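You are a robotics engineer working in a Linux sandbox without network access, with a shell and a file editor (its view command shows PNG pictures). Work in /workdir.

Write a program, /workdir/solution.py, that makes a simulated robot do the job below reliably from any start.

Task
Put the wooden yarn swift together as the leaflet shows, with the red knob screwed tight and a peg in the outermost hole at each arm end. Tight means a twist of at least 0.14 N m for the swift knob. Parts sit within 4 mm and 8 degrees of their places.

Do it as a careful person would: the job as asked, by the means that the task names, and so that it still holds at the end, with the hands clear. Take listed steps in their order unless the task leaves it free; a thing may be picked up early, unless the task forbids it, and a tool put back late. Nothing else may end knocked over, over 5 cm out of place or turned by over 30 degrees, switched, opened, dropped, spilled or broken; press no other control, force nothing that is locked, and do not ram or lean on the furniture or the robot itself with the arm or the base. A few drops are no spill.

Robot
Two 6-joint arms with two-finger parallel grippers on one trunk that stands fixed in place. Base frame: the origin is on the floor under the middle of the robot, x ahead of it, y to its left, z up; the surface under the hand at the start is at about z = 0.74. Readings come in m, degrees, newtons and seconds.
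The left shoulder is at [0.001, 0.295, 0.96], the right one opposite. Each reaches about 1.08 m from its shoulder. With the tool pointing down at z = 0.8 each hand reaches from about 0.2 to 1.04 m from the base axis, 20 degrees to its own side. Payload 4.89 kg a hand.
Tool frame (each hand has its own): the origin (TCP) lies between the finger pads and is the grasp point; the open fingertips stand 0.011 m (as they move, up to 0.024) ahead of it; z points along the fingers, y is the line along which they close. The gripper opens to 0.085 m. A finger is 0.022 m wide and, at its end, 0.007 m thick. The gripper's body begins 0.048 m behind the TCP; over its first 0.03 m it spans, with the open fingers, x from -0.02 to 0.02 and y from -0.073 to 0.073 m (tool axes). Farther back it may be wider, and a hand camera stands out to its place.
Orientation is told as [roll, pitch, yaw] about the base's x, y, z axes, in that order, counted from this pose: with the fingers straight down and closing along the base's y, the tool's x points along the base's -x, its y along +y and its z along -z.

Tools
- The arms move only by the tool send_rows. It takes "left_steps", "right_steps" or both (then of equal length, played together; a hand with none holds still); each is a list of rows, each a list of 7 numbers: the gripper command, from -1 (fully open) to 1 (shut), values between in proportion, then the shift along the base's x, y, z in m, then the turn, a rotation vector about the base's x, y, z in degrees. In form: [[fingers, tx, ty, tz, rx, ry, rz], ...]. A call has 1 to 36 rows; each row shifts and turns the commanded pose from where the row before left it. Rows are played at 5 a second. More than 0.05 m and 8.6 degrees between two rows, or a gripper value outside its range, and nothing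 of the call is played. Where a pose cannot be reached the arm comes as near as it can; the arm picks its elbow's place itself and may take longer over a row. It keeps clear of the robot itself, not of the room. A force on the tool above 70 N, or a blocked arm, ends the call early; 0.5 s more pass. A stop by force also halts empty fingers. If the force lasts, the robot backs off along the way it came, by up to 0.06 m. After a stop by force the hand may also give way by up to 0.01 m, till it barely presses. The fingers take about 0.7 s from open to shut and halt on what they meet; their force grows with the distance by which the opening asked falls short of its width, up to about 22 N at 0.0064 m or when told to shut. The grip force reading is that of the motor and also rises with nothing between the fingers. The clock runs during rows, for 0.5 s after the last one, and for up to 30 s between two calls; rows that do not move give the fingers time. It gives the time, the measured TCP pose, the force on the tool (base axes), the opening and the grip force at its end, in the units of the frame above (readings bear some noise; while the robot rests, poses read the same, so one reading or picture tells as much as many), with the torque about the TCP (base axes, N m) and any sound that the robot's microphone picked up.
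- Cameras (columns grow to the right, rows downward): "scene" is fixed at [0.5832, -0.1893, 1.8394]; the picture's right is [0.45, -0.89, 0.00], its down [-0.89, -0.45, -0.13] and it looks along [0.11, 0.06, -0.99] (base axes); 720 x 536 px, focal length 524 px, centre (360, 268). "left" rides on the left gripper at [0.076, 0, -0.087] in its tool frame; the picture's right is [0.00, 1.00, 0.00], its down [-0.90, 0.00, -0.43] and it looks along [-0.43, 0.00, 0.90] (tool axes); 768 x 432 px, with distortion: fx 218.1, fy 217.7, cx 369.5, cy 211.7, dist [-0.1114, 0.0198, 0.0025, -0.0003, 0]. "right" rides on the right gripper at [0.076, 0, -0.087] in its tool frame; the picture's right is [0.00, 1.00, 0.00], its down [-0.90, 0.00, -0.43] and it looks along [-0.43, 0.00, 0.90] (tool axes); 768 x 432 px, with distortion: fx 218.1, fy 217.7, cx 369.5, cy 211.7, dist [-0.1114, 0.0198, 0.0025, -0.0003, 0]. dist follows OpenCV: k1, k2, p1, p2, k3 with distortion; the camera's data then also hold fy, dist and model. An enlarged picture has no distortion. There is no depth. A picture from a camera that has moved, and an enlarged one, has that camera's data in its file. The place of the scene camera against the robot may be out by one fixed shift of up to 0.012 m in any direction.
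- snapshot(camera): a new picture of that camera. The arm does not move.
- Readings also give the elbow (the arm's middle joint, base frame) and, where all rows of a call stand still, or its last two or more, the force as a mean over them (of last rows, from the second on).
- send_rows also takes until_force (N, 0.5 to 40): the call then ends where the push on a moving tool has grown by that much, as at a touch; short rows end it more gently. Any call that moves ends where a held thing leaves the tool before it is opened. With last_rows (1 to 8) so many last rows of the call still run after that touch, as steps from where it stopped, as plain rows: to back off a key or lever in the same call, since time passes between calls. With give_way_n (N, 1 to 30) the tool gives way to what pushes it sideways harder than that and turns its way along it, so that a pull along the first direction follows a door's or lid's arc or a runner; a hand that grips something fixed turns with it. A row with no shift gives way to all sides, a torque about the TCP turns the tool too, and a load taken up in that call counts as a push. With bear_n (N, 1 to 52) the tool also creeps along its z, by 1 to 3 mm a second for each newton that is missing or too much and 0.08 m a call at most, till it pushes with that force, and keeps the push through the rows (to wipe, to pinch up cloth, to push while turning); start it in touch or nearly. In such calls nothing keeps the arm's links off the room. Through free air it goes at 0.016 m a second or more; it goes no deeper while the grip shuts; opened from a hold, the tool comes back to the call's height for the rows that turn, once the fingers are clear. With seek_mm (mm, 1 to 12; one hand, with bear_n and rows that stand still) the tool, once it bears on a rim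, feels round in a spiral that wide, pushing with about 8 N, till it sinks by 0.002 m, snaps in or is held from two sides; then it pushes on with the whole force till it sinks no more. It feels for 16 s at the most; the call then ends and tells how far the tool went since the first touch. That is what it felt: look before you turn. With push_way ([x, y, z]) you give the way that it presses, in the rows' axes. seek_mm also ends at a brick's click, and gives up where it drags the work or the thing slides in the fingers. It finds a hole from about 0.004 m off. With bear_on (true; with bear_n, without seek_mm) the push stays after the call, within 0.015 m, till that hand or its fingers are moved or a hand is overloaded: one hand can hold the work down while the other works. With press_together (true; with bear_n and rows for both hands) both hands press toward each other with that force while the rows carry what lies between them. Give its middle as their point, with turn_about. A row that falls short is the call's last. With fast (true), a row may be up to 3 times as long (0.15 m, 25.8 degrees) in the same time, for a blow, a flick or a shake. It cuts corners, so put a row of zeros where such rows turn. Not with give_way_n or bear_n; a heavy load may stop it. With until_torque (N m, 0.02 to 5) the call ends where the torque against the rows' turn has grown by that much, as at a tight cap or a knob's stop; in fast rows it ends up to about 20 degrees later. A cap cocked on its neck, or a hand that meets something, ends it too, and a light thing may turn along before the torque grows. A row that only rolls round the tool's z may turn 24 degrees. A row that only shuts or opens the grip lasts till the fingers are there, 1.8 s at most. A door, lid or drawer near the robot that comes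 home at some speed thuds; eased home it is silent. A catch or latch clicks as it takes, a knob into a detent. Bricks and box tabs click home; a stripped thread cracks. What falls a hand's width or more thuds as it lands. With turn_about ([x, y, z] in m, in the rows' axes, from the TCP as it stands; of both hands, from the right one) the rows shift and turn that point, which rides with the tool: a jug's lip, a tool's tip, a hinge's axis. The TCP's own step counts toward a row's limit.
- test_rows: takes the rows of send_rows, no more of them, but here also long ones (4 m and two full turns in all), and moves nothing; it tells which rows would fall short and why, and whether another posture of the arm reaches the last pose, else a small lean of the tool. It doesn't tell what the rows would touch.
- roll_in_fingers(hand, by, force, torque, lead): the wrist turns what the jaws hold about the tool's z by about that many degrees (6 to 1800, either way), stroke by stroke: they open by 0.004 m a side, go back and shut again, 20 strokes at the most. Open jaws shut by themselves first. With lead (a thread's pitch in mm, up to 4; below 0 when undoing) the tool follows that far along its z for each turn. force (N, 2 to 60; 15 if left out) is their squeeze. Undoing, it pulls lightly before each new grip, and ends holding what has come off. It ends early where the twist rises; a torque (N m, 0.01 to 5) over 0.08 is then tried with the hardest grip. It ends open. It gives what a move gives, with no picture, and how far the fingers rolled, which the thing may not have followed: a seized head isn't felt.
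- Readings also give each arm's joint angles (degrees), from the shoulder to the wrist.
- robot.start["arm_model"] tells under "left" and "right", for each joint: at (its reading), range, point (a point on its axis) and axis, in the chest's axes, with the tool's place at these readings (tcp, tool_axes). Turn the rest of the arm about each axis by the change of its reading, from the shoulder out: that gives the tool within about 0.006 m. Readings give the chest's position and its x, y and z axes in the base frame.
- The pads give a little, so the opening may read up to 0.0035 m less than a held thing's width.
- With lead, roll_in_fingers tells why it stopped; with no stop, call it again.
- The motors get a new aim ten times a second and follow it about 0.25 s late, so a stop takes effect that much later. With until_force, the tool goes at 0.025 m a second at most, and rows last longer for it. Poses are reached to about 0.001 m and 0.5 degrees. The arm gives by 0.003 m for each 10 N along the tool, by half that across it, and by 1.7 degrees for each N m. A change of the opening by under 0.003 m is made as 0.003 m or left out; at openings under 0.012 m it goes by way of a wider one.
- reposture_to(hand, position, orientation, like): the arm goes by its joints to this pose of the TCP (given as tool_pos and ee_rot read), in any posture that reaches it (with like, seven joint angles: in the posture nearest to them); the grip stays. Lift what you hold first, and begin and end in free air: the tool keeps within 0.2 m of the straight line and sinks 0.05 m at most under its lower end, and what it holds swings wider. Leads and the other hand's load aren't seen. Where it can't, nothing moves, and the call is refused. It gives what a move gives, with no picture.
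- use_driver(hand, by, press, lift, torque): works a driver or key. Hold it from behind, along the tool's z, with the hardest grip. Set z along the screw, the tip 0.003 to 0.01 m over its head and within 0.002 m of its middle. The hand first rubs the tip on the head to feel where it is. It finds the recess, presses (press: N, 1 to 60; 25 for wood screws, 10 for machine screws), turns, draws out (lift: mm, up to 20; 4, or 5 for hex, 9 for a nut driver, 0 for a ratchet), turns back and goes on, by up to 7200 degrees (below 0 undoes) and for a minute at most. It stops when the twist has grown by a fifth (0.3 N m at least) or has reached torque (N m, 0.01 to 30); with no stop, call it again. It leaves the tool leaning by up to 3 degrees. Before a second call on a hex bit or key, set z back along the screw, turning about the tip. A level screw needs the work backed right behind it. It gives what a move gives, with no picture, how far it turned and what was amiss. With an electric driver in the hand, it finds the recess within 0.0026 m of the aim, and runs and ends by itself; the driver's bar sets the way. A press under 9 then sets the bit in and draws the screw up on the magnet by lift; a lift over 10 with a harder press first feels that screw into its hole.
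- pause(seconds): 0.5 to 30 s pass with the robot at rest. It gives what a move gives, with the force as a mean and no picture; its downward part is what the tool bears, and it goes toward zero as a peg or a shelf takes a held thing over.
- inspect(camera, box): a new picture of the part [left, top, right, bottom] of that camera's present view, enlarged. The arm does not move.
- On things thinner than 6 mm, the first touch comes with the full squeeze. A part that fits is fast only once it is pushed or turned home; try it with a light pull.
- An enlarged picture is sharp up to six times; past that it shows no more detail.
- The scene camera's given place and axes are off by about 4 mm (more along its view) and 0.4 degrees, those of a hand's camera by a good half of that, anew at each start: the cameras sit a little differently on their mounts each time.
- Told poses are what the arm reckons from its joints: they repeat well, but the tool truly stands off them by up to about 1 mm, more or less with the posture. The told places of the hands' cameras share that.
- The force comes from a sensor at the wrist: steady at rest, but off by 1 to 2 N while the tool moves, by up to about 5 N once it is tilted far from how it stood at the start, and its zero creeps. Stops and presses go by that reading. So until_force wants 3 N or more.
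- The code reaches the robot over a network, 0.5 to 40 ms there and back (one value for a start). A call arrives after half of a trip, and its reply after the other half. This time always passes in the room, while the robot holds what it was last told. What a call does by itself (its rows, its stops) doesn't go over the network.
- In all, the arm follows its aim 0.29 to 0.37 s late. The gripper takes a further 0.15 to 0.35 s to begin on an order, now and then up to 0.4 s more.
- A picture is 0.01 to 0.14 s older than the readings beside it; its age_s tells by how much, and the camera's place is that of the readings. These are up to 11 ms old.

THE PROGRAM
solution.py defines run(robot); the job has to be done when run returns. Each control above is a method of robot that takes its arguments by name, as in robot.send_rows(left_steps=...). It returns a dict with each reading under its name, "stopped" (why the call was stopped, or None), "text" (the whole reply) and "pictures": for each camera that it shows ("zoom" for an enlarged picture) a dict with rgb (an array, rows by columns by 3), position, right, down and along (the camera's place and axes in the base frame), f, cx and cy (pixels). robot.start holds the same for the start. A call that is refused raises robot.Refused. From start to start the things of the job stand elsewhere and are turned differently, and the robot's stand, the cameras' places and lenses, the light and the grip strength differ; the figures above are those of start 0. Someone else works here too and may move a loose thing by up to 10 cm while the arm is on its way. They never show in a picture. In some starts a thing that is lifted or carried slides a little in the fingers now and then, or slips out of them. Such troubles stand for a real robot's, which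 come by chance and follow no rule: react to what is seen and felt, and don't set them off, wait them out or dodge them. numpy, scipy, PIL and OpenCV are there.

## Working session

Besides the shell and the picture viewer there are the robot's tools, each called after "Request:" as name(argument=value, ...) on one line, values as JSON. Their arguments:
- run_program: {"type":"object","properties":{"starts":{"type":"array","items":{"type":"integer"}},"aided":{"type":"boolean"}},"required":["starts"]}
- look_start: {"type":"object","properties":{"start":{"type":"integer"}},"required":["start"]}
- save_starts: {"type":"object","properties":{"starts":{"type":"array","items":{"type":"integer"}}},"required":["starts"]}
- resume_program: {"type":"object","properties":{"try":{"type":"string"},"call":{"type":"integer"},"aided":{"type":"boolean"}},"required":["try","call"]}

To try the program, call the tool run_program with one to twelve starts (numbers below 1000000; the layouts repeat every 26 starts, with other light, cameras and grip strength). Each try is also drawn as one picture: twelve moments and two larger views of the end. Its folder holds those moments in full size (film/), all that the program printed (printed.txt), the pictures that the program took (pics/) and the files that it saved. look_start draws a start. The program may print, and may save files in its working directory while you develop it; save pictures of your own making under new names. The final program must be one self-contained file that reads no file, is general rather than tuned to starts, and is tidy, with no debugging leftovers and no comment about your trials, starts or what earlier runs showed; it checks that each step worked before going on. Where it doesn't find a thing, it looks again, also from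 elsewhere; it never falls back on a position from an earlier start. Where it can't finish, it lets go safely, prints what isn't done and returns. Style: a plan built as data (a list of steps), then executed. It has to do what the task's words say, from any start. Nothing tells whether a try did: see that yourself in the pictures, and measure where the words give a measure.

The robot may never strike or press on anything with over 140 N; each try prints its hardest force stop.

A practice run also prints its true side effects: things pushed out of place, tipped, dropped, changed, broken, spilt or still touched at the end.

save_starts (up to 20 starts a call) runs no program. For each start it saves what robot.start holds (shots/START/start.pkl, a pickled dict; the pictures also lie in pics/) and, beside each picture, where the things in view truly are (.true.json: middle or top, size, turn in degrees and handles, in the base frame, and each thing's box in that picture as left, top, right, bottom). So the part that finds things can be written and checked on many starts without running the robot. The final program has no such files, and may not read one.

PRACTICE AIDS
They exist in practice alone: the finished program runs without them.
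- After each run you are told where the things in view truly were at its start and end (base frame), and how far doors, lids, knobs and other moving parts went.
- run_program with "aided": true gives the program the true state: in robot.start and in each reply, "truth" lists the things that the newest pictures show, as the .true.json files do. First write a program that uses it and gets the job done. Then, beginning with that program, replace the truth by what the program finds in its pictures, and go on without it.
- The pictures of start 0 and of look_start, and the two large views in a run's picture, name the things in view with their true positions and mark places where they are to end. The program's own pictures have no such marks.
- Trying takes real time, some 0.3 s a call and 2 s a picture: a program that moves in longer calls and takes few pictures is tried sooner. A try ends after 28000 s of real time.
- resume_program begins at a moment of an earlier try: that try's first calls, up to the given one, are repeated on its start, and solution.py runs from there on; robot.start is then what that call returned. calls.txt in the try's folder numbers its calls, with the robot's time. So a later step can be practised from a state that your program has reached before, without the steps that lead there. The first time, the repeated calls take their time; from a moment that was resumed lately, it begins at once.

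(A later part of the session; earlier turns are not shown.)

```bash
cd /workdir; cat src/e_hand.py src/f_bench.py
```

```text
# ---------------------------------------------------------------- the hands

DOWN = np.diag([-1.0, 1.0, -1.0])
WIDEST = 85 * MM


def tool_pose(position, yaw=0.0, lean=0.0):
    """The tool pointing down and leaning toward the yaw; its camera is on the side away from the yaw."""
    return pose_of(position, turn(UP * yaw) @ turn((0, -lean, 0)) @ DOWN)


class Hand:
    """One arm with its gripper and camera. It keeps track of the pose it was told and of what it holds."""

    def __init__(self, robot, name):
        self.robot, self.name = robot, name
        model = robot.start["arm_model"][name]
        points, axes = np.array(model["point"]), np.array(model["axis"])
        self.base = points[0] + robot.start["chest position"]
        self.sideways = (points[5] - points[0]) @ axes[1]
        self.span = np.linalg.norm(np.cross(np.diff(points[[1, 3, 4]], axis=0), axes[1]), axis=1).sum()
        self.wrist = abs((points[6] - points[5]) @ axes[5])
        self.length = abs((model["tcp"] - points[5]) @ axes[6])
        self.offset = np.zeros(3)
        self.read(robot.start)
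        self.aim, self.opening = self.pose, WIDEST
        self.lens = View(robot.start["pictures"][name])
        self.camera, self.mount = inverse(self.pose) @ self.lens.told, np.eye(4)
        self.held, self.hold, self.idle_push = None, None, 0.0

    def read(self, reply):
        angles = reply[f"{self.name}_ee_rot"]
        self.pose = pose_of(reply[f"{self.name}_tool_pos"] + self.offset,
                            Rotation.from_euler("xyz", angles, degrees=True).as_matrix() @ DOWN)
        self.width = reply[f"{self.name}_width"]
        self.push = reply[f"{self.name}_force"][2]
        self.twist = reply[f"{self.name}_torque"][2]

    def correct(self, mount, shift):
        """Take over how the camera sits on its mount and how far the arm's reckoning is out."""
        self.mount, self.offset = mount, self.offset + shift
        self.pose, self.aim = shifted(self.pose, shift), shifted(self.aim, shift)

    def bones(self, pose):
        """For a tool pose: the arm's heading, the axis of the wrist's middle joint, and the way to the forearm's end."""
        centre = pose[:3, 3] - self.length * pose[:3, 2] - self.base
        heading = bearing(centre) - np.degrees(np.arcsin(np.clip(self.sideways / np.hypot(*centre[:2]), -1, 1)))
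        across = along(heading + 90)
        outward = unit(np.cross(pose[:3, 2], across))
        return heading, outward, centre - self.sideways * across - self.wrist * outward

    def posture(self, pose):
        """For a tool pose: the share of its span that the arm needs, its heading and the tool's spin from that."""
        heading, outward, joint = self.bones(pose)
        return np.linalg.norm(joint) / self.span, heading, bearing(-outward @ pose[:3, :2])

    def hulls(self, pose, opening):
        """Balls (x, y, z and radius) that cover the gripper, and balls that cover wrist and forearm."""
        gripper = gripper_hull(opening)
        gripper[:, :3] = apply(pose, gripper[:, :3])
        heading, _, joint = self.bones(pose)
        across = along(heading + 90)
        elbow = (joint + unit(np.cross(joint, across)) * np.sqrt(max(self.span ** 2 - joint @ joint, 0))) / 2
        links = np.vstack([np.linspace(joint, joint + self.sideways * across, 4), np.linspace(joint, elbow, 9)])
        return gripper, np.insert(links + self.base, 3, 62 * MM, axis=1)

    def strain(self, pose):
        """How awkward a pose is for the arm; infinite where it is out of reach."""
        stretch, _, spin = self.posture(pose)
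        if not 0.4 < stretch < 0.994 or abs(spin) > 170 or slant(pose) < 120:
            return np.inf
        return 3 * ramp(stretch, 0.95, 0.994) ** 2 + (spin / 170) ** 2

    def drawn_in(self, pose):
        """The pose, brought toward the arm's base as far as is needed to reach it."""
        while self.posture(pose)[0] > 0.996:
            pose = shifted(pose, along(self.posture(pose)[1]) * -MM)
        return pose

    def between(self, start, end, pace, turn_pace=8):
        """Poses on the way from one pose to another; the wrist never turns through its dead angle."""
        ends = []
        for pose in (start, end):
            _, heading, spin = self.posture(pose)
            lean = turn_between(turn(UP * (heading + spin)) @ DOWN, pose[:3, :3])
            ends.append(np.concatenate([pose[:3, 3], lean, [heading + spin]]))
        change = ends[1] - ends[0]
        count = max(np.linalg.norm(change[:3]) / pace, (np.linalg.norm(change[3:6]) + abs(change[6])) / turn_pace, 1)
        return [pose_of(v[:3], turn(v[3:6]) @ turn(UP * v[6]) @ DOWN)
                for v in np.linspace(*ends, int(np.ceil(count)) + 1)[1:]]

    def play(self, poses, **options):
        """Send the rows that lead through the poses. Returns why the arm stopped early, if it did."""
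        fingers = 1 - 2 * self.opening / WIDEST
        for first in range(0, len(poses), 36):
            path = [self.aim, *poses[first:first + 36]]
            rows = [[float(value) for value in (fingers, *(b - a)[:3, 3], *turn_between(a[:3, :3], b[:3, :3]))]
                    for a, b in zip(path, path[1:])]
            reply = self.robot.send_rows(**{f"{self.name}_steps": rows}, **options)
            self.read(reply)
            astray = np.linalg.norm((self.pose - path[-1])[:3, 3]) > 2.5 * MM
            self.aim = self.pose if reply["stopped"] or astray else path[-1]
            self.check_hold()
            if reply["stopped"]:
                return reply["stopped"]
        return None

    def check_hold(self):
        if self.held and self.width < self.held.shape.size[1] - 7 * MM:
            lost, self.held = self.held, None
            lost.pose = self.pose @ self.hold
            raise lost.doubt("slipped out of the fingers")

    def move(self, *targets, pace=40 * MM):
        """Go through free air and come to rest."""
        for way in (targets, targets[-1:]):
            stops = [self.aim, *way]
            path = [self.drawn_in(pose) for a, b in zip(stops, stops[1:]) for pose in self.between(a, b, pace)]
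            stopped = self.play(path + path[-1:] * 2)
            if stopped:
                break
            if np.linalg.norm((self.pose - path[-1])[:3, 3]) < 2.5 * MM:
                return
        raise Trouble(f"the {self.name} hand did not get where it was sent ({stopped})")

    def sink(self, height, pace, force=4.0):
        """Go slowly straight down until the TCP is at a height, or to a touch. Returns whether there was one."""
        target = raised(self.aim, height - self.aim[2, 3])
        return self.play(self.between(self.aim, target, pace), until_force=force) is not None

    def press(self, poses, force, **options):
        """Go through some poses while pressing straight down."""
        return self.play(poses, bear_n=max(1.0, float(force + self.idle_push)), push_way=[0, 0, -1], **options)

    def roll(self, angle):
        """Turn what stands between the fingers, stroke by stroke. Returns whether it began to resist."""
        reply = self.robot.roll_in_fingers(hand=self.name, by=angle, force=15, torque=0.07, lead=PITCH / MM)
        self.read(reply)
        self.aim, self.opening = self.pose, self.width
        return reply["stopped"] is not None

    def swing(self, axis, angle, step):
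        """Poses that turn the tool clockwise about an upright line through a point."""
        centre = pose_of(axis)
        return [centre @ level(0, 0, 0, -yaw) @ inverse(centre) @ self.aim for yaw in np.arange(0, angle + step / 2, step)]

    def settle(self, target, point=(0, 0, 0), play=0.4 * MM):
        """Put a point of the tool right where a pose has it. Coming from one side makes the joints' friction repeat."""
        aside = UP * 5 * MM + along(self.posture(target)[1] + 90) * 2.5 * MM
        for gain in (1, 1, 0.7, 0.5):
            self.aim = shifted(self.aim, gain * (apply(self.pose, point) - apply(self.aim, point)))
            self.play([shifted(target, aside * share) for share in (1, 1, 1, 0.5, 0, 0)])
            if np.linalg.norm((apply(self.pose, point) - apply(target, point))[:2]) < play:
                break
        self.aim, self.idle_push = raised(self.aim, (self.pose - self.aim)[2, 3]), self.push

    def set_opening(self, opening):
        self.opening = min(opening, WIDEST)
        self.play([self.aim])

    def view(self, picture):
        view = View({**picture, "position": picture["position"] + self.offset}, self.mount)
        view.tool = view.told @ inverse(self.camera)
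        view.blockers.append((gripper_shape(self.width), view.tool))
        return view

    def overview(self):
        return self.view(self.robot.snapshot(camera=self.name)["pictures"][self.name])

    def close_up(self, points):
        """An enlarged picture of the region round some points."""
        pixels = self.lens.project(points, self.pose @ self.camera @ self.mount)
        low, high = np.clip(pixels.min(0), 0, self.lens.size), np.clip(pixels.max(0), 0, self.lens.size)
        half = np.minimum(np.maximum((high - low) / 2 + 6, (64, 36)), self.lens.size / 2)
        middle = np.clip((low + high) / 2, half, self.lens.size - half)
        box = [int(round(value)) for value in (*(middle - half), *(middle + half))]
        return self.view(self.robot.inspect(camera=self.name, box=box)["pictures"]["zoom"])


# ---------------------------------------------------------------- what is where

class Thing:
    """A part or a fixture. Once it is doubted, its pose only tells where it was last."""

    def __init__(self, name, shape, pose=None):
        self.name, self.shape, self.pose = name, shape, pose
        self.taken_from, self.seat = [], None
        self.seated, self.racked, self.doubted = False, False, False

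    def doubt(self, what):
        """Have the thing looked for anew. Returns the trouble to raise."""
        self.seated, self.doubted = False, True
        return Trouble(f"the {self.name} {what}")

    def settle_at(self, pose):
        self.pose, self.seated, self.doubted = pose, True, False

    @property
    def known(self):
        return self.pose is not None and not self.doubted

    @property
    def flat(self):
        """Whether it lies on the table, the right way up."""
        return slant(self.pose) < 3 and abs(self.pose[2, 3] - TABLE) < 3 * MM

    @property
    def tumbled(self):
        return self.shape.round and slant(self.pose) > 10


def twins(shape, pose):
    """The poses in which a thing looks the same as in this one and is gripped along a level line."""
    poses = [pose @ level(0, 0, 0, yaw) for yaw in range(0, 360, 10 if shape.round else 180)]
    return [twin for twin in poses if abs(twin[2, 1]) < 0.15 or not shape.round]


def middle_of(shape, pose, margin=0.0):
    """Points round the part of a thing that a close-up has to show."""
    half = np.minimum(shape.size[:2] / 2, 0.11 if shape is RACK else 0.03) + margin
    return apply(pose, list(itertools.product((-half[0], half[0]), (-half[1], half[1]), (0, shape.height))))


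class Bench:
    """The table, the things on it and the room between them."""

    def __init__(self):
        kit = [("rack", RACK), ("lower arm", LOWER_ARM), ("upper arm", UPPER_ARM), ("cross foot", CROSS_FOOT),
               ("pin foot", PIN_FOOT), ("knob", KNOB), ("spacer", SPACER), ("leaflet", LEAFLET)]
        self.things = [Thing(*entry) for entry in kit + [("washer", WASHER)] * 2 + [("peg", PEG)] * 4]
        self.map = None

    def one(self, shape):
        return next(thing for thing in self.things if thing.shape is shape)

    def besides(self, *left_out):
        """Shape and pose of each thing whose place is known, except these."""
        return [(thing.shape, thing.pose) for thing in self.things if thing.known and thing not in left_out]

    def near(self, pose, *left_out):
        """The things that may show beside or in front of something at a pose."""
        return [(shape, place) for shape, place in self.besides(*left_out) if shape.distance(place, pose[:3, 3]) < 0.13]

    def shift(self, things, old, new):
        """Things that move as one went from an old pose to a new one."""
        for thing in things:
            thing.pose = new @ inverse(old) @ thing.pose

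    def swift(self):
        return [thing for thing in self.things if thing.seated]

    def rotor(self):
        """The arms and the pegs in them."""
        return [thing for thing in self.swift() if thing.shape in (LOWER_ARM, UPPER_ARM, PEG)]

    def gap(self, balls, *left_out):
        """The least distance between some balls and the things."""
        middle = balls[:, :3].mean(0)
        extent = np.linalg.norm(balls[:, :3] - middle, axis=1).max() + 0.1
        return min([0.05] + [np.min(shape.distance(pose, balls[:, :3]) - balls[:, 3])
                             for shape, pose in self.besides(*left_out) if shape.distance(pose, middle) < extent])

    def room(self, hand, tool, opening, *left_out):
        """How near an arm and its gripper come to anything. The fingertips may go right down to the table."""
        gripper, links = hand.hulls(tool, opening)
        balls = np.vstack([gripper, links])
        above = balls[:, 2] - balls[:, 3] - TABLE
        if above.min() <= 0:
            return 0.0
        return min(self.gap(gripper, *left_out), self.gap(links, *left_out), above[balls[:, 3] > 0].min() - 5 * MM)

    def room_for(self, thing, pose):
        """How near a carried thing comes to anything else."""
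        points = apply(pose, thing.shape.hull())
        return min(self.gap(np.pad(points, ((0, 0), (0, 1))), thing), points[:, 2].min() - TABLE)


# ---------------------------------------------------------------- ways to grip

HOVER = 45 * MM

# The tool's pose in the thing's axes, the opening of the fingers on it, and how awkward that is.
Grip = namedtuple("Grip", "tool width cost")

# The height at which the pads meet a thing, how far the fingertips reach below that, and the least height of the tips.
PADS = {SPACER: (14, 9, 3), KNOB: (15, 8, 3), WASHER: (1.5, 3, -4), PEG: (74, 23.5, 0)}

# How far the tool may lean either way in a grip that puts a round thing on the swift.
LEANS = {SPACER: (-35, 35), KNOB: (0, 0), WASHER: (-10, 10), PEG: (0, 35)}


def pitched_grip(shape, lean, pads, offset=0.0):
    """A grip across the thing's y, with the tool leaning about the line along which the fingers close."""
    height, depth, lowest = np.array(pads) * MM
    slope = np.radians(abs(lean))
    depth = min(depth, (height - lowest - 11 * MM * np.sin(slope)) / np.cos(slope))
    tool = nudge(tool_pose((offset, 0, height), 0, lean), (0, 0, depth - reach_of_fingers(shape.size[1]), 0, 0, 0))
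    return Grip(tool, shape.size[1], abs(lean) / 12)


def tumbled_grips(shape, pose):
    """Grips on a round thing that lies tilted, on its side or on its head."""
    height, depth, _ = PADS[shape]
    for at, way, lean in itertools.product({PEG: (70, 50, 30, 85)}.get(shape, [height]), (0, 180), (0, 20, -20, 35, -35, -45, -55)):
        point = apply(pose, UP * at * MM)
        grip = pitched_grip(shape, lean, ((point[2] - TABLE) / MM, min(depth, 6), 0.8))
        if at > 60 or shape is not PEG or lean == 0:
            yield grip._replace(tool=inverse(pose) @ level(*point[:2], TABLE, yaw_of(pose) + way) @ grip.tool,
                                cost=grip.cost + abs(at - height) / 15)


def grips_of(thing, loose):
    """The grips with which a thing can be put on the swift or, if loose, merely be moved."""
    shape = thing.shape
    if thing.tumbled:
        return list(tumbled_grips(shape, thing.pose))
    if shape is WASHER and not thing.racked:
        return [pitched_grip(shape, 0, (1.5, 1.2, 0.3))]
    if shape.round:
        least, most = LEANS[shape] if not loose or shape in (WASHER, PEG) else (-55, 35)
        return [pitched_grip(shape, lean, PADS[shape]) for lean in (0, 10, -10, 18, -18, 26, -26, 35, -35, -45, -55)
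                if least <= lean <= most]
    pads = (shape.height / MM / 2 + 2, shape.height / MM / 2 - 2, 3)
    ways = [(35, 0), (35, 12), (35, -12)] + [(-38, 0), (-38, 15), (-38, 28), (38, -28)] * loose
    return [pitched_grip(shape, lean, pads, offset * MM) for offset, lean in ways]


def presses_on(shape):
    """Ways to set both fingertips on top of a bar, so as to slide it."""
    opening = 60 * MM
    for lean, twist in itertools.product((0, 18, 32, -32, -45, -55), (0, 12, -12)):
        tool = tool_pose((0, 0, 0), 90 + twist, lean)
        corner = apply(tool, (np.sign(lean) * 11 * MM, 0, reach_of_fingers(opening) + MM))
        yield Grip(shifted(tool, UP * shape.height - corner), opening, abs(lean) / 20 + abs(twist) / 12)


Stance = namedtuple("Stance", "cost pose opening")


def best_stance(bench, hand, thing, poses, tool, width, lift=HOVER):
    """Of several poses for a thing, the one where the hand has most reach and room, and the opening to use."""
    strains = [hand.strain(pose @ tool) + hand.strain(raised(pose @ tool, lift)) for pose in poses]
    best = Stance(np.inf, None, None)
    for index in np.argsort(strains):
        if strains[index] >= best.cost:
            break
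        low = poses[index] @ tool
        for margin in np.array([7, 4.5, 2.5]) * MM:
            opening = width + 2 * margin
            room = min(bench.room(hand, raised(low, height), gap, thing)
                       for height, gap in ((1.4 * MM, width), (0, opening), (0.02, opening), (0.045, opening)))
            cost = strains[index] + 6 * ramp(min(room, margin), 7 * MM, 0) ** 2 + ramp(room, 15 * MM, 0)
            if room > 1.5 * MM and cost < best.cost:
                best = Stance(cost, poses[index], opening)
            if room > margin:
                break
    return best


# ---------------------------------------------------------------- where to build

def footprint_gap(shape, pose, points):
    """The distance, seen from above, from points to a thing."""
    if shape.round:
        return np.linalg.norm(points[..., :2] - apply(pose, shape.middle)[:2], axis=-1) - shape.size[0] / 2
    local = (points[..., :2] - pose[:2, 3]) @ pose[:2, :2]
    if shape is LEAFLET:
        local = local - (LEAFLET.size[0] / 2, 0)
    return np.linalg.norm(np.maximum(np.abs(local) - shape.size[:2] / 2, 0), axis=-1)


def spine(shape, places, yaw=0.0):
    """For places (x, y, yaw), points along the middle line of a thing that lies there."""
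    half = (shape.size[0] - shape.size[1]) / 2 + 6 * MM * (not shape.round)
    angles = np.radians(places[:, 2] + yaw)
    steps = np.linspace(-half, half, 1 + int(half / 0.012))
    return places[:, None, :2] + steps[:, None] * np.stack([np.cos(angles), np.sin(angles)], 1)[:, None]


def overreach(hand, points, reach):
    """How much farther than so far from the arm's base some points lie."""
    return np.linalg.norm(points[..., :2] - hand.base[:2], axis=-1) - reach


def places_on(bench, step, yaws):
    front, right, left = bench.map.top
    return np.array(list(itertools.product(np.arange(front, front + 0.42, step), np.arange(right, left, step), yaws)))


def choose_site(bench, hands):
    """The best spots to build on, each with the loose things that would be in the way there."""
    foot, rack = bench.one(PIN_FOOT), bench.one(RACK)
    places = np.vstack([[*foot.pose[:2, 3], yaw_of(foot.pose)], places_on(bench, 0.01, np.arange(0, 180, 7.5))])
    far = np.max([overreach(hand, places, 0.85) for hand in hands], 0)
    moved = (np.arange(len(places)) > 0)[far < 0.035]
    places, far = places[far < 0.035], far[far < 0.035]
    bars = [(shape, spine(shape, places, yaw)) for shape, yaw in YAWS.items()]
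    pegger = min(hands, key=lambda hand: overreach(hand, rack.pose[:3, 3], 0))
    farthest = np.max([overreach(pegger, points, 0.90).max(1) for _, points in bars[2:]], 0)
    inside = np.min([bench.map.inside(points).min(1) - shape.size[1] / 2 for shape, points in bars[:2]], 0)
    costs = 1.0 * moved + 2 * ramp(far, 0, 0.035) ** 2 + 3 * ramp(farthest, 0, 0.13) + 2 * ramp(inside, 0.05, 0.01) ** 2
    costs += ramp(np.min([bench.map.inside(points).min(1) for _, points in bars[2:]], 0), 0.04, -0.04)
    costs[(farthest > 0.13) | (inside < 0.008)] = np.inf
    blocked = {}
    earlier = {CROSS_FOOT: 1, SPACER: 2, LOWER_ARM: 2, UPPER_ARM: 3, KNOB: 4, RACK: 4, LEAFLET: 4}
    for thing in (thing for thing in bench.things if thing.shape in earlier):
        gap = np.min([footprint_gap(thing.shape, thing.pose, points).min(1) - shape.size[1] / 2
                      for shape, points in bars[:earlier[thing.shape]]], 0)
        least = 0.03 if thing.shape in (RACK, LEAFLET) else 0.018
        crowding = 1.5 * ramp(gap, least + 0.035, least) ** 2
        blocked[thing] = gap < least
        costs += np.where(blocked[thing], np.inf if thing.shape in (RACK, LEAFLET) else 4 - thing.shape.round, crowding)
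    return [(level(*places[i, :2], TABLE, places[i, 2]), [thing for thing in blocked if blocked[thing][i]])
            for i in np.argsort(costs)[:400:10] if np.isfinite(costs[i])]


def outline_at(site, thing):
    """The bars of the swift that a loose thing has to keep out of the way of."""
    count = 4 if thing.shape in (KNOB, WASHER, PEG) else 3 if thing.shape is UPPER_ARM else 2
    return [] if site is None else [(shape, site @ level(0, 0, 0, yaw)) for shape, yaw in list(YAWS.items())[:count]]


def free_spots(bench, hands, thing, kept_free):
    """Places to put a thing down, away from other things and from what is kept free, the handiest first."""
    shape = thing.shape
    places = places_on(bench, 0.015, [0] if shape.round else np.arange(0, 180, 10))
    places = places[np.min([overreach(hand, places, 0.86) for hand in hands], 0) < 0]
    points, half = spine(shape, places), shape.size[1:].max() / 2 if shape.round else shape.size[1] / 2
    gap = np.min([footprint_gap(*other, points).min(1) for other in bench.besides(thing) + kept_free], 0) - half
    inside = bench.map.inside(points).min(1) - half
    costs = 3 * ramp(gap, 0.06, 0.02) ** 2 + 2 * ramp(inside, 0.06, 0.01) ** 2 \
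        + 3 * np.linalg.norm(places[:, :2] - thing.pose[:2, 3], axis=1)
    costs[(gap < 0.02) | (inside < 0.01)] = np.inf
    return [level(*places[i, :2], TABLE, places[i, 2]) for i in np.argsort(costs)[:60:6] if np.isfinite(costs[i])]


def slides_of(bench, hands, thing):
    """Straight shifts that bring a far bar near, the best first, each with the things that lie in its way."""
    shape, found = thing.shape, []
    for way, length in itertools.product(range(100, 270, 10), np.arange(0.02, 0.25, 0.01)):
        places = np.array([[*(thing.pose[:3, 3] + along(way) * step)[:2], yaw_of(thing.pose)]
                           for step in np.arange(0.01, length + MM, 0.01)])
        far = min(overreach(hand, places[-1], 0.89) for hand in hands)
        if far < 0.025:
            gaps = {other: footprint_gap(other.shape, other.pose, spine(shape, places)).min() - shape.size[1] / 2
                    for other in bench.things if other.known and other is not thing and not other.racked}
            blockers = [other for other, gap in gaps.items() if gap < 8 * MM]
            if not any(other.seated or other.shape in (RACK, LEAFLET) for other in blockers):
                crowding = sum(ramp(gap, 0.03, 8 * MM) for gap in gaps.values())
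                found.append((10 * length + ramp(far, 0, 0.025) + crowding + 2 * len(blockers), along(way) * length, blockers))
    return [entry[1:] for entry in sorted(found, key=lambda entry: entry[0])]
```

```bash
cd /workdir; cat src/g_looking.py src/i_plan.py
```

```text
# ---------------------------------------------------------------- moving about and looking

# Bars of one size: the one with its notch on top, and the one with its notch underneath.
LOOKALIKES = {shape: pair for pair in ((LOWER_ARM, UPPER_ARM), (PIN_FOOT, CROSS_FOOT)) for shape in pair}

# Where the hand cameras look the table over from: x, y for the left, y for the right, z, yaw for the left.
LOOKOUTS = [(0.63, 0.14, -0.40, 1.17, 0), (0.70, 0.24, -0.50, 1.13, -25), (0.66, 0.05, -0.31, 1.10, 20)]

# Views that show up a camera's mount: the tool's spin and lean, where in the picture the bar lies, and how far off.
CHECK_VIEWS = [(0, 0, 0, -0.3, 0.17), (-100, 0, 0.8, -0.6, 0.15), (0, -25, -0.8, 0, 0.2), (0, 25, -0.8, -0.6, 0.15),
               (100, 25, 0.8, -0.6, 0.15), (100, -25, 0.8, 0, 0.2)]

# Where in the picture a fallen thing lies in the views that are taken of it.
SEEK_VIEWS = [(0.55, 0.05), (0, -0.4), (-0.55, 0.05)]

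# How far a travelling hand keeps off things.
BERTH = 14 * MM

PARKED = {"left": (0.50, 0.52, 1.05), "right": (0.50, -0.68, 1.05)}


class Looker:
    """Moves the hands about over the bench and finds out where things are."""

    def __init__(self, robot):
        self.robot, self.bench = robot, Bench()
        self.hands = [Hand(robot, name) for name in ("left", "right")]
        self.berth = BERTH

    def room_on_way(self, hand, path):
        """How near the gripper and its load come to anything along a path."""
        rooms = [self.bench.room(hand, pose, max(hand.opening, hand.width), hand.held) for pose in path]
        if hand.held:
            rooms += [self.bench.room_for(hand.held, pose @ hand.hold) for pose in path]
        return min(rooms)

    def travel(self, hand, target):
        """Rise no higher than is needed to pass over things, cross, and come down to the target."""
        for other in self.hands:
            if other is not hand and apart(target, pose_of(PARKED[hand.name])) > 0:
                self.park(other)
        self.cross(hand, target)

    def cross(self, hand, target):
        for floor in min(hand.aim[2, 3], target[2, 3]) + np.arange(0, 0.25, 0.012):
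            start, end = (raised(pose, max(0.0, floor - pose[2, 3])) for pose in (hand.aim, target))
            start, end = (hand.drawn_in(pose) for pose in (start, end))
            if self.room_on_way(hand, [start, *hand.between(start, end, 12 * MM, 3)]) > self.berth:
                break
        hand.move(start, end, target, pace=(25 if hand.held else 45) * MM)

    def park(self, hand):
        place = tool_pose(PARKED[hand.name])
        if apart(hand.aim, place) > 0.02:
            self.cross(hand, place)

    def look_over(self, lookout):
        """Map the table from a pair of wide pictures."""
        x, *ys, z, yaw = lookout
        for hand, y, side in zip(self.hands, ys, (1, -1)):
            if (hand.aim[1, 3] - y) * side < -0.05:
                self.park(hand)
        for hand, y, side in zip(self.hands, ys, (1, -1)):
            tool = tool_pose((0, 0, 0), side * yaw, 10)
            hand.opening = WIDEST
            self.cross(hand, shifted(tool, np.array((x, y, z)) - (tool @ hand.camera)[:3, 3]))
        table = TableMap([hand.overview() for hand in self.hands])
        if self.bench.map:
            table.top = self.bench.map.top
        self.bench.map = table

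    def verify(self, thing, guess):
        """Fit a thing to the wide pictures near a guess, and judge that by a close-up and against its lookalike."""
        shapes, others = LOOKALIKES.get(thing.shape, [thing.shape]), self.bench.near(guess, thing)
        turn_reach = 0 if thing.shape.round else 4
        wide = {shape: locate(self.bench.map.views_of(guess), shape, guess, 14 * MM, turn_reach, 3, others) for shape in shapes}
        if wide[thing.shape].score < 0.2:
            return wide[thing.shape]
        hand = min(self.hands, key=lambda hand: apart(hand.pose, guess))
        view = hand.close_up(middle_of(thing.shape, wide[thing.shape].pose, 15 * MM))
        close = {shape: locate([view], shape, wide[shape].pose, 4 * MM, turn_reach / 4, 3, others) for shape in shapes}
        scores = {shape: min((wide[shape].score + 2 * fit.score) / 3, fit.score + 0.1) for shape, fit in close.items()}
        likeliest = max(shapes, key=lambda shape: scores[shape] + 0.3 * close[shape].marks.get("lip", 0.35))
        pose = close[thing.shape].pose
        return Fit(level(*pose[:2, 3], TABLE, yaw_of(pose)), scores[thing.shape] * (likeliest is thing.shape), {})

    def find(self, thing):
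        """Look for a loose thing where it last was and then wherever its colour shows."""
        guesses = [] if thing.pose is None else [level(*thing.pose[:2, 3], TABLE, yaw_of(thing.pose))]
        guesses += self.bench.map.patches(thing.shape, 3, taken=self.bench.besides(thing))
        best = Fit(None, 0.0, {})
        for guess in guesses:
            if thing.shape is RACK and guess[0, 0] < 0:
                guess = guess @ level(0, 0, 0, 180)
            best = max(best, self.verify(thing, guess), key=lambda fit: fit.score)
            if best.score > 0.62:
                break
        if best.score > 0.45:
            thing.pose = best.pose
        return best.score > 0.45

    def view_from(self, hand, point, spin, lean, *sight, distance):
        """Go to where the camera has a point at some place in its picture, from so far off or as much more as is safe."""
        tool = tool_pose((0, 0, 0), hand.posture(tool_pose(point))[1] + spin, lean)
        tool = shifted(tool, point - apply(tool @ hand.camera, unit(np.array([*sight, 1])) * distance))
        while self.bench.room(hand, tool, WIDEST) < 20 * MM:
            tool = raised(tool, 15 * MM)
        return tool

    def seek(self, thing):
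        """Look from three sides for a thing that may lie any way round, where its colour shows and where it last was."""
        shape, best = thing.shape, Fit(None, 0.0, {})
        patches = self.bench.map.patches(shape, 2, shape.size[[2, 1]] if shape is PEG else None, self.bench.besides(thing))
        for guess in sorted(patches + [thing.pose], key=lambda guess: apart(guess, thing.pose) + 0.15 * (guess is thing.pose)):
            point = np.array([*apply(guess, shape.middle)[:2], TABLE + 30 * MM])
            hand = min(self.hands, key=lambda hand: overreach(hand, point, 0))
            half = np.maximum(shape.size[:2], shape.height) / 2 + 45 * MM
            corners = apply(level(*point, yaw_of(guess)), list(itertools.product(*zip(-half, half), (-0.03, 0.05))))
            views = []
            for sight in SEEK_VIEWS:
                self.travel(hand, hand.drawn_in(self.view_from(hand, point, 0, 0, *sight, distance=0.3)))
                views.append(hand.close_up(corners))
            best = max(best, locate_fallen(views, shape, guess, 40 * MM, self.bench.besides(thing)), key=lambda fit: fit.score)
            if best.score > 0.62:
                break
        if best.score > 0.45:
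            thing.pose, thing.racked = best.pose, thing.racked and np.linalg.norm((best.pose - thing.pose)[:3, 3]) < 4 * MM
        return best.score > 0.45

    def find_rack(self):
        """What stands in the rack goes along with it."""
        rack = self.bench.one(RACK)
        before = rack.pose
        if self.find(rack) and before is None:
            for shape, places in ((PEG, RACK_PEGS), (WASHER, RACK_WASHERS)):
                for thing, place in zip((thing for thing in self.bench.things if thing.shape is shape), places):
                    thing.pose, thing.racked = rack.pose @ place, True
        elif before is not None:
            self.bench.shift([thing for thing in self.bench.things if thing.racked], before, rack.pose)

    def fit_body(self, views, things, reach, turn_reach):
        """Fit some parts of the swift as one body. Returns whether they show."""
        base = self.bench.one(PIN_FOOT).pose
        body = group(base, [(thing.shape, thing.pose) for thing in things])
        fit = locate(views, body, base, reach, turn_reach, 1.0, self.bench.near(base, *things))
        if fit.score > 0.35:
            self.bench.shift(things, base, level(*fit.pose[:2, 3], TABLE, yaw_of(fit.pose)))
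        return fit.score > 0.35

    def fit_swift(self, views, reach, turn_reach):
        """Fit what has been put together; its arms can turn against its feet."""
        swift, rotor = self.bench.swift(), self.bench.rotor()
        found = self.fit_body(views, swift, reach, turn_reach)
        if found and rotor:
            for things in (rotor, [thing for thing in swift if thing not in rotor]):
                self.fit_body(views, things, MM, turn_reach + 8)
        return found

    def survey(self):
        """Find everything, from further lookouts if something does not show from the first. Returns what is missing."""
        bench = self.bench
        wanted = [thing for thing in bench.things if not thing.seated and thing.shape is not LEAFLET]
        for lookout in LOOKOUTS:
            self.look_over(lookout)
            if bench.one(LEAFLET).pose is None:
                bench.one(LEAFLET).pose = bench.map.find_leaflet(View(self.robot.start["pictures"]["scene"])).pose
            if bench.swift():
                views = bench.map.views_of(bench.one(PIN_FOOT).pose)
                self.fit_swift(views, 12 * MM, 4) or self.fit_swift(views, 0.11, 30)
            for thing in wanted:
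                if thing.shape is RACK:
                    self.find_rack()
                elif thing.pose is None:
                    self.find(thing)
                elif not thing.racked:
                    thing.doubted = thing.doubted or not thing.flat or not self.find(thing)
            for thing in wanted:
                thing.doubted = thing.doubted and not self.seek(thing)
            wanted = [thing for thing in wanted if not thing.known]
            if not wanted:
                break
        return wanted

    def check_camera(self, hand, thing):
        """Work out how a camera sits on its mount, and how high its arm takes the table to be, from views of a bar."""
        views = []
        for *way, distance in CHECK_VIEWS:
            tool = self.view_from(hand, apply(thing.pose, UP * thing.shape.height), *way, distance=distance)
            if np.isfinite(hand.strain(tool)):
                self.travel(hand, tool)
                views.append(hand.close_up(middle_of(thing.shape, thing.pose, 8 * MM)))
        mount, fits = calibrate(views, thing.shape, thing.pose, self.bench.near(thing.pose, thing))
        if sum(fit.score > 0.6 for fit in fits) < 4:
            raise Trouble(f"the {thing.name} did not show well enough to check the {hand.name} camera")
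        hand.correct(mount, UP * (TABLE - fits[0].pose[2, 3]))

    def check_cameras(self):
        bars = [self.bench.one(shape) for shape in (LOWER_ARM, UPPER_ARM, CROSS_FOOT)]
        for hand in self.hands:
            self.check_camera(hand, min(bars, key=lambda bar: abs(overreach(hand, bar.pose[:3, 3], 0.6))))

    def look_at(self, hand, thing, reach=12 * MM):
        """Find a thing in a close-up near its last known place. Returns whether it is there."""
        shape, pose = thing.shape, thing.pose
        view = hand.close_up(middle_of(shape, pose, reach))
        if thing.tumbled:
            pose = level(*apply(pose, shape.middle), yaw_of(pose))
            shape = group(pose, [(shape, thing.pose)])
        fit = locate([view], shape, pose, reach, 0 if shape.round else 3, 1.0, self.bench.near(pose, thing))
        if fit.score > 0.45:
            self.bench.shift([thing], pose, fit.pose)
        return fit.score > 0.45

    def measure_hold(self, hand):
        """See how the held thing sits between the pads: it can slide and tip there, but hardly twist."""
        thing = hand.held
        shape, guess = thing.shape, hand.pose @ hand.hold
        points = middle_of(shape, guess, 5 * MM) if shape is not PEG else apply(guess, PEG.hull()[:32] * (2, 2, 1))
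        view = hand.close_up(points)
        guess, others = view.tool @ hand.hold, self.bench.near(guess, thing)
        spread = np.array([5, 0.5, 2.5, 0.8, 5, 0 if shape.round else 0.8])
        fit = refine([view], shape, guess, spread, 2.5 * MM, others)
        if fit.score < 0.7:
            slid = search([view], shape, guess, (15 * MM, 1.5 * MM), 0, others)
            fit = max(fit, refine([view], shape, slid, spread, 3 * MM, others), key=lambda fit: fit.score)
        if abs((inverse(guess) @ fit.pose)[2, 3]) < 1.5 * MM:
            tipped = not shape.round or slant(inverse(guess) @ fit.pose) > 3
            fit = refine([view], shape, fit.pose, spread * (1, 1, 0, tipped, tipped, 1), 1.5 * MM, others, prior=guess)
        if fit.score > 0.4:
            hand.hold = inverse(view.tool) @ fit.pose
        thing.pose = hand.pose @ hand.hold
        return fit.score > 0.4


# ---------------------------------------------------------------- the plan

# A part's seat: the part that carries it, how far out on that, how it is turned against it, the height of its
# underside over the table, how far it travels from entering to sitting, and how deep its notch has to mesh.
Seat = namedtuple("Seat", "shape on out yaw height entry notch")


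def on_pin(shape, height, on=PIN_FOOT, yaw=0, notch=0):
    return Seat(shape, on, 0.0, yaw, height * MM, PIN.height - (height + notch) * MM, notch * MM)


OUTER_HOLES = [Seat(PEG, arm, out * MM, 0, 51 * MM, 16 * MM, 0.0) for arm in (LOWER_ARM, UPPER_ARM) for out in (190, -190)]

PLAN = [
    ("find the parts", Worker.find_parts),
    ("check the cameras", Worker.check_cameras),
    ("gather the parts", Worker.gather),
    ("make room", Worker.make_room),
    ("set out the foot with the pin", Worker.set_foot),
    ("lay the cross foot over it", Worker.put_on, on_pin(CROSS_FOOT, 0, yaw=90, notch=12)),
    ("put on the spacer", Worker.put_on, on_pin(SPACER, 24)),
    ("put on the first washer", Worker.put_on, on_pin(WASHER, 46)),
    ("put on the lower arm", Worker.put_on, on_pin(LOWER_ARM, 49, yaw=45)),
    ("lay the upper arm over it", Worker.put_on, on_pin(UPPER_ARM, 49, on=LOWER_ARM, yaw=90, notch=9)),
    ("put on the second washer", Worker.put_on, on_pin(WASHER, 67)),
    ("set the knob on the pin", Worker.start_knob, on_pin(KNOB, 70.5)),
    ("screw the knob tight", Worker.tighten, on_pin(KNOB, 70.5)),
    *((f"put in the {nth} peg", Worker.put_peg, OUTER_HOLES) for nth in ("first", "second", "third", "fourth")),
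]


def run(robot):
    worker = Worker(robot)
    for index, (_, action, *details) in enumerate(PLAN):
        try:
            worker.carry_out(action, details)
        except Stuck as reason:
            print(f"Giving up: {reason}. Not done: " + "; ".join(name for name, *_ in PLAN[index:]))
            break
    else:
        print("The swift is together.")
    worker.stand_down()
```

```bash
cd /workdir; sed -n 1,260p src/h_steps.py
```

```text
# ---------------------------------------------------------------- picking up and putting down

class Handler(Looker):
    """Moves loose things about on the table."""

    def __init__(self, robot):
        super().__init__(robot)
        self.site = None

    def stance_at(self, hand, thing, goal, hold):
        poses = twins(thing.shape, raised(goal, 5 * MM if thing.shape is WASHER else 0))
        lift = max(HOVER, TABLE + PIN.height + 15 * MM - goal[2, 3])
        return best_stance(self.bench, hand, thing, poses, inverse(hold), thing.shape.size[1], lift)

    def choose_grip(self, things, goal, loose):
        """The hand, thing and grip with which picking up and, if there is a goal, putting there go most easily."""
        best, shape = (np.inf,), things[0].shape
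        for grip in sorted(grips_of(things[0], loose), key=lambda grip: grip.cost):
            for hand, thing in itertools.product(self.hands, things):
                if grip.cost >= best[0]:
                    break
                start = best_stance(self.bench, hand, thing, twins(shape, thing.pose), grip.tool, grip.width)
                cost = grip.cost + start.cost
                if cost < best[0] and goal is not None:
                    cost += self.stance_at(hand, thing, goal, inverse(grip.tool)).cost
                best = min(best, (cost, hand, thing, grip, start), key=lambda entry: entry[0])
        return best[1:]

    def approach(self, hand, thing, grip, stance, lift=HOVER):
        """Look at a thing from above it and line the fingers up. Returns the pose that they have to sink to."""
        twin = inverse(thing.pose) @ stance.pose
        hand.opening = max(stance.opening, thing.shape.size[1] + 30 * MM)
        self.travel(hand, raised(stance.pose @ grip.tool, lift))
        if not self.look_at(hand, thing):
            raise thing.doubt("is not where it was")
        thing.pose = raised(thing.pose, (stance.pose - thing.pose)[2, 3]) @ twin
        hand.opening = stance.opening
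        hand.settle(raised(thing.pose @ grip.tool, lift - 10 * MM), play=0.6 * MM)
        return thing.pose @ grip.tool

    def grasp(self, hand, thing, grip, stance):
        """Close the fingers on a thing."""
        tool = self.approach(hand, thing, grip, stance)
        if hand.sink(tool[2, 3], 3.5 * MM, 5) and (hand.pose - tool)[2, 3] > 2 * MM:
            raise thing.doubt("has something beside it that the fingers met")
        hand.set_opening(0.0)
        if abs(hand.width - grip.width) > 3 * MM:
            hand.set_opening(stance.opening)
            raise thing.doubt("did not come between the fingers as it should")
        hand.held, hand.hold = thing, inverse(raised(tool, (hand.pose - tool)[2, 3])) @ thing.pose

    def take(self, hand, thing, grip, stance):
        """Grip a thing and lift it clear."""
        self.grasp(hand, thing, grip, stance)
        thing.taken_from, thing.racked = [thing.pose] * bool(thing.flat or thing.racked), False
        hand.move(raised(hand.aim, (30 if thing.shape is PEG else 15) * MM), pace=8 * MM)

    def let_go(self, hand, opening):
        """Open the fingers and rise clear of what they held."""
        thing, hand.held = hand.held, None
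        thing.pose = hand.pose @ hand.hold
        hand.set_opening(opening)
        hand.move(raised(hand.aim, HOVER), pace=10 * MM)

    def put_down(self, hand, spots):
        """Put the held thing on the first of some spots that the hand can manage."""
        thing = hand.held
        stances = (self.stance_at(hand, thing, spot, hand.hold) for spot in spots)
        stance = next((stance for stance in stances if stance.pose is not None), None)
        if stance is None:
            raise Trouble(f"the {thing.name} cannot be put down")
        self.travel(hand, raised(stance.pose, 35 * MM) @ inverse(hand.hold))
        self.measure_hold(hand)
        tool = stance.pose @ inverse(hand.hold)
        hand.move(raised(tool, 35 * MM))
        hand.sink(tool[2, 3] + 8 * MM, 4 * MM) or hand.sink(tool[2, 3] - 4 * MM, 1.5 * MM)
        if (hand.pose - tool)[2, 3] > 8 * MM:
            raise Trouble(f"something is in the way of the {thing.name}")
        self.let_go(hand, stance.opening)
        thing.pose = stance.pose
        if not self.look_at(hand, thing):
            raise thing.doubt("does not lie as it should")

    def lay(self, thing, spots):
        """Move a thing to the first of some spots on the table that can be managed."""
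        if not thing.shape.round and self.is_far(thing):
            self.slide_near(thing)
        for spot in spots:
            way = self.choose_grip([thing], spot, loose=True)
            if way:
                self.take(*way)
                return self.put_down(way[0], [spot])
        raise Trouble(f"there is no way to move the {thing.name}")

    def spots_for(self, thing):
        """Poses for a thing out of the way on the table: standing, and lying on its side."""
        shape, spots = thing.shape, free_spots(self.bench, self.hands, thing, outline_at(self.site, thing))
        lying = [shape.posed(apply(spot, UP * shape.size[0] / 2), turn(UP * yaw) @ turn((0, 90, 0)))
                 for spot in spots for yaw in range(0, 360, 30)]
        return spots, lying * (shape in (SPACER, KNOB, PEG))

    def lay_aside(self, thing, goal=None):
        """Set a thing up out of the way. If it has tumbled too awkwardly for that, lay it so that it can go on from there."""
        spots, lying = self.spots_for(thing)
        handy = (spot for spot in lying * bool(thing.tumbled)
                 if self.choose_grip([Thing(thing.name, thing.shape, spot)], spots[0] if goal is None else goal, loose=True))
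        self.lay(thing, itertools.chain(spots * (thing.shape is not PEG), handy))

    def choose_slide(self, thing):
        """A shift that brings a far thing near, what is in its way, and the hand and press that can do it."""
        ways = [(hand, press, best_stance(self.bench, hand, thing, twins(thing.shape, thing.pose), press.tool,
                                          press.width, 25 * MM))
                for hand, press in itertools.product(self.hands, presses_on(thing.shape))]
        ways = sorted((way for way in ways if way[2].pose is not None), key=lambda way: way[1].cost + way[2].cost)
        for (shift, blockers), (hand, press, stance) in itertools.product(slides_of(self.bench, self.hands, thing), ways):
            path = [shifted(stance.pose, shift * share) @ press.tool for share in np.linspace(1, 0, 12)]
            if all(np.isfinite(hand.strain(pose)) and self.bench.room(hand, pose, press.width, thing, *blockers) > 6 * MM
                   for pose in path):
                return shift, blockers, hand, press, stance._replace(opening=press.width)
        raise Trouble(f"the {thing.name} lies out of reach")

    def is_far(self, thing):
        """Whether a thing lies too far off to be gripped well."""
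        if min(overreach(hand, thing.pose[:3, 3], 0.9) for hand in self.hands) < 0:
            return False
        way = self.choose_grip([thing], None, loose=True)
        return not way or way[2].cost + way[3].cost > 3

    def slide_near(self, thing):
        """Slide a bar nearer with the fingertips on top of it."""
        shift, blockers, hand, press, stance = self.choose_slide(thing)
        lane = [(thing.shape, shifted(thing.pose, shift * share)) for share in np.linspace(0, 1, 8)]
        for blocker in blockers:
            self.lay(blocker, free_spots(self.bench, self.hands, blocker, lane))
        height = self.approach(hand, thing, press, stance, 25 * MM)[2, 3]
        if not hand.sink(height - 6 * MM, 1.5 * MM) or hand.pose[2, 3] > height + 6 * MM:
            raise Trouble(f"the fingertips missed the {thing.name}")
        hand.press([hand.aim] * 8, 9)
        hand.press(hand.between(hand.aim, shifted(hand.aim, shift), 7 * MM), 9)
        thing.pose, hand.opening = shifted(thing.pose, shift), WIDEST
        hand.move(raised(hand.aim, HOVER), pace=10 * MM)
        if not self.look_at(hand, thing, 20 * MM):
            raise Trouble(f"the {thing.name} did not slide along")


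# ---------------------------------------------------------------- building

TIGHT = 0.14
TRIES = 5


class Worker(Handler):
    """Puts the parts on the swift."""

    def place_of(self, seat):
        """Where a part belongs, by what has been put together so far."""
        carrier = self.bench.one(seat.on).pose
        return level(*apply(carrier, (seat.out, 0, 0))[:2], TABLE + seat.height, yaw_of(carrier) + seat.yaw)

    def stands_in(self, thing):
        """Whether a part has entered the seat that it was taken to."""
        if thing.seat is None or thing.seated:
            return False
        place = self.place_of(thing.seat)
        square = thing.shape.round or abs(wrap(yaw_of(thing.pose) - yaw_of(place), 180)) < 5
        return square and apart(thing.pose, place) < 7 * MM and slant(thing.pose) < 8 \
            and (thing.pose - place)[2, 3] < thing.seat.entry - 2 * MM

    def take_for(self, seat):
        """Pick up a part for a seat, a stray one first. One that cannot be gripped suitably is first laid better."""
        things = [thing for thing in self.bench.things if thing.shape is seat.shape and not thing.seated]
        things = [thing for thing in things if not thing.racked][:1] or things
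        way = self.choose_grip(things, self.place_of(seat), loose=False)
        if not way:
            things = things[:1]
            self.lay_aside(things[0], self.place_of(seat))
            way = self.choose_grip(things, self.place_of(seat), loose=False)
        if not way:
            raise Trouble(f"the {things[0].name} cannot be gripped where it lies")
        way[1].seat = seat
        self.take(*way)
        return way[0]

    def way_to(self, thing):
        """How to grip a part that stands on the swift."""
        way = self.choose_grip([thing], None, loose=False)
        if not way:
            raise thing.doubt("cannot be gripped where it stands")
        return way

    def look_past_load(self, hand, tool, target):
        """Go near a tool pose, to where the camera sees a target point past the held thing."""
        marks = target + np.vstack([ring(9 * MM)[0][::4] * 9 * MM, UP * -8 * MM])
        ahead = along(bearing(-tool[:3, 0]))
        for forward, sideways in ((0, 0), (45, 0), (0, 45), (0, -45), (45, 45), (45, -45), (25, 0), (-30, 55), (-30, -55)):
            pose = shifted(tool, (ahead * forward + np.cross(UP, ahead) * sideways) * MM)
            eye = (pose @ hand.camera)[:3, 3]
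            hidden = gripper_shape(hand.width).hides(pose, marks, eye) | hand.held.shape.hides(pose @ hand.hold, marks, eye)
            if not hidden.any() and np.isfinite(hand.strain(pose)) and self.room_on_way(hand, [pose]) > 8 * MM:
                return self.travel(hand, pose)
        self.travel(hand, tool)

    def sight_hole(self, hand, seat):
        """Fit the end of an arm, which may sag or rise, to a close-up. Returns the picture and the place of the hole."""
        arm, mouth = self.bench.one(seat.on), raised(self.place_of(seat), seat.entry)
        view = hand.close_up(middle_of(WASHER, mouth, 30 * MM))
        end, best = arm.pose @ level(seat.out, 0, 0), Fit(None, 0.0, {})
        for tilt in (0, 1.2, -1.2, 2.4, -2.4):
            guess = nudge(arm.pose, (0, 0, 0, 0, tilt, 0)) @ level(seat.out, 0, 0)
            fit = locate([view], group(end, [(arm.shape, arm.pose)]), guess, 14 * MM, 4, 2 if tilt else 0.5,
                         self.bench.near(mouth, arm))
            best = max(best, fit, key=lambda fit: fit.score)
            if best.score > 0.85:
                break
        if best.score < 0.4:
            raise Trouble("the end of the arm is not where it was")
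        self.bench.shift(self.bench.rotor(), end, level(*best.pose[:2, 3], end[2, 3], yaw_of(best.pose)))
        return view, best.pose[:3, 3] + UP * (TABLE + seat.height - end[2, 3])

    def sight_pin(self, hand, seat):
        """Fit the swift and then its pin to a close-up. Returns the picture and the place of the pin."""
        foot = self.bench.one(PIN_FOOT)
        top = max(thing.pose[2, 3] + thing.shape.height for thing in self.bench.swift())
        view = hand.close_up(np.vstack([middle_of(SPACER, level(*foot.pose[:2, 3], top - SPACER.height), 20 * MM),
                                        apply(foot.pose, PIN.hull()[-8:] * (4, 4, 1))]))
        if not self.fit_swift([view], 8 * MM, 3):
            raise Trouble("the swift is not where it was")
        fit = refine([view], PIN, foot.pose, (1, 1, 0.3, 0, 0, 0), 1.2 * MM, self.bench.near(foot.pose, foot))
        return view, (*(fit.pose if fit.score > 0.4 else foot.pose)[:2, 3], TABLE + seat.height)

    def sight_seat(self, hand, seat):
        """A close-up of a seat, and where exactly a part has to sit by that picture."""
        view, place = (self.sight_hole if seat.out else self.sight_pin)(hand, seat)
        return view, level(*place, yaw_of(self.place_of(seat)))

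    def line_up(self, hand, seat):
        """Bring the held part just over its seat. Returns the tool's pose with the part seated, and the stance."""
        thing, goal = hand.held, self.place_of(seat)
        stance = self.stance_at(hand, thing, goal, hand.hold)
        if stance.pose is None:
            raise Trouble(f"the {thing.name} sits badly in the fingers")
        yaw, clear = yaw_of(stance.pose), seat.entry + seat.notch + (22 if thing.shape is PEG else 14) * MM
        mouth = goal[:3, 3] + UP * (seat.entry + seat.notch)
        self.look_past_load(hand, raised(level(*goal[:3, 3], yaw), clear) @ inverse(hand.hold), mouth)
        self.measure_hold(hand)
        _, seen = self.sight_seat(hand, seat)
        yaw += 0 if thing.shape.round else wrap(yaw_of(seen) - yaw, 180)
        tool = level(*seen[:3, 3], yaw) @ inverse(hand.hold)
        hand.move(raised(tool, clear), pace=10 * MM)
        hand.settle(raised(tool, seat.entry + 4 * MM), apply(hand.hold, UP * seat.notch))
        return tool, stance

    def lower(self, hand, tool, seat):
        """Feel the held part down toward its seat, going on after a mere catch. Returns how far above it it rests."""
        for height, pace in ((seat.entry - 5 * MM, 1.2 * MM), (seat.notch + 4 * MM, 3 * MM), (-3 * MM, 1.2 * MM)):
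            while (before := (hand.pose - tool)[2, 3]) > height and hand.sink(tool[2, 3] + height, pace):
                left = (hand.pose - tool)[2, 3]
                if not 2 * MM < left < min(before - MM, seat.entry - 3 * MM):
```

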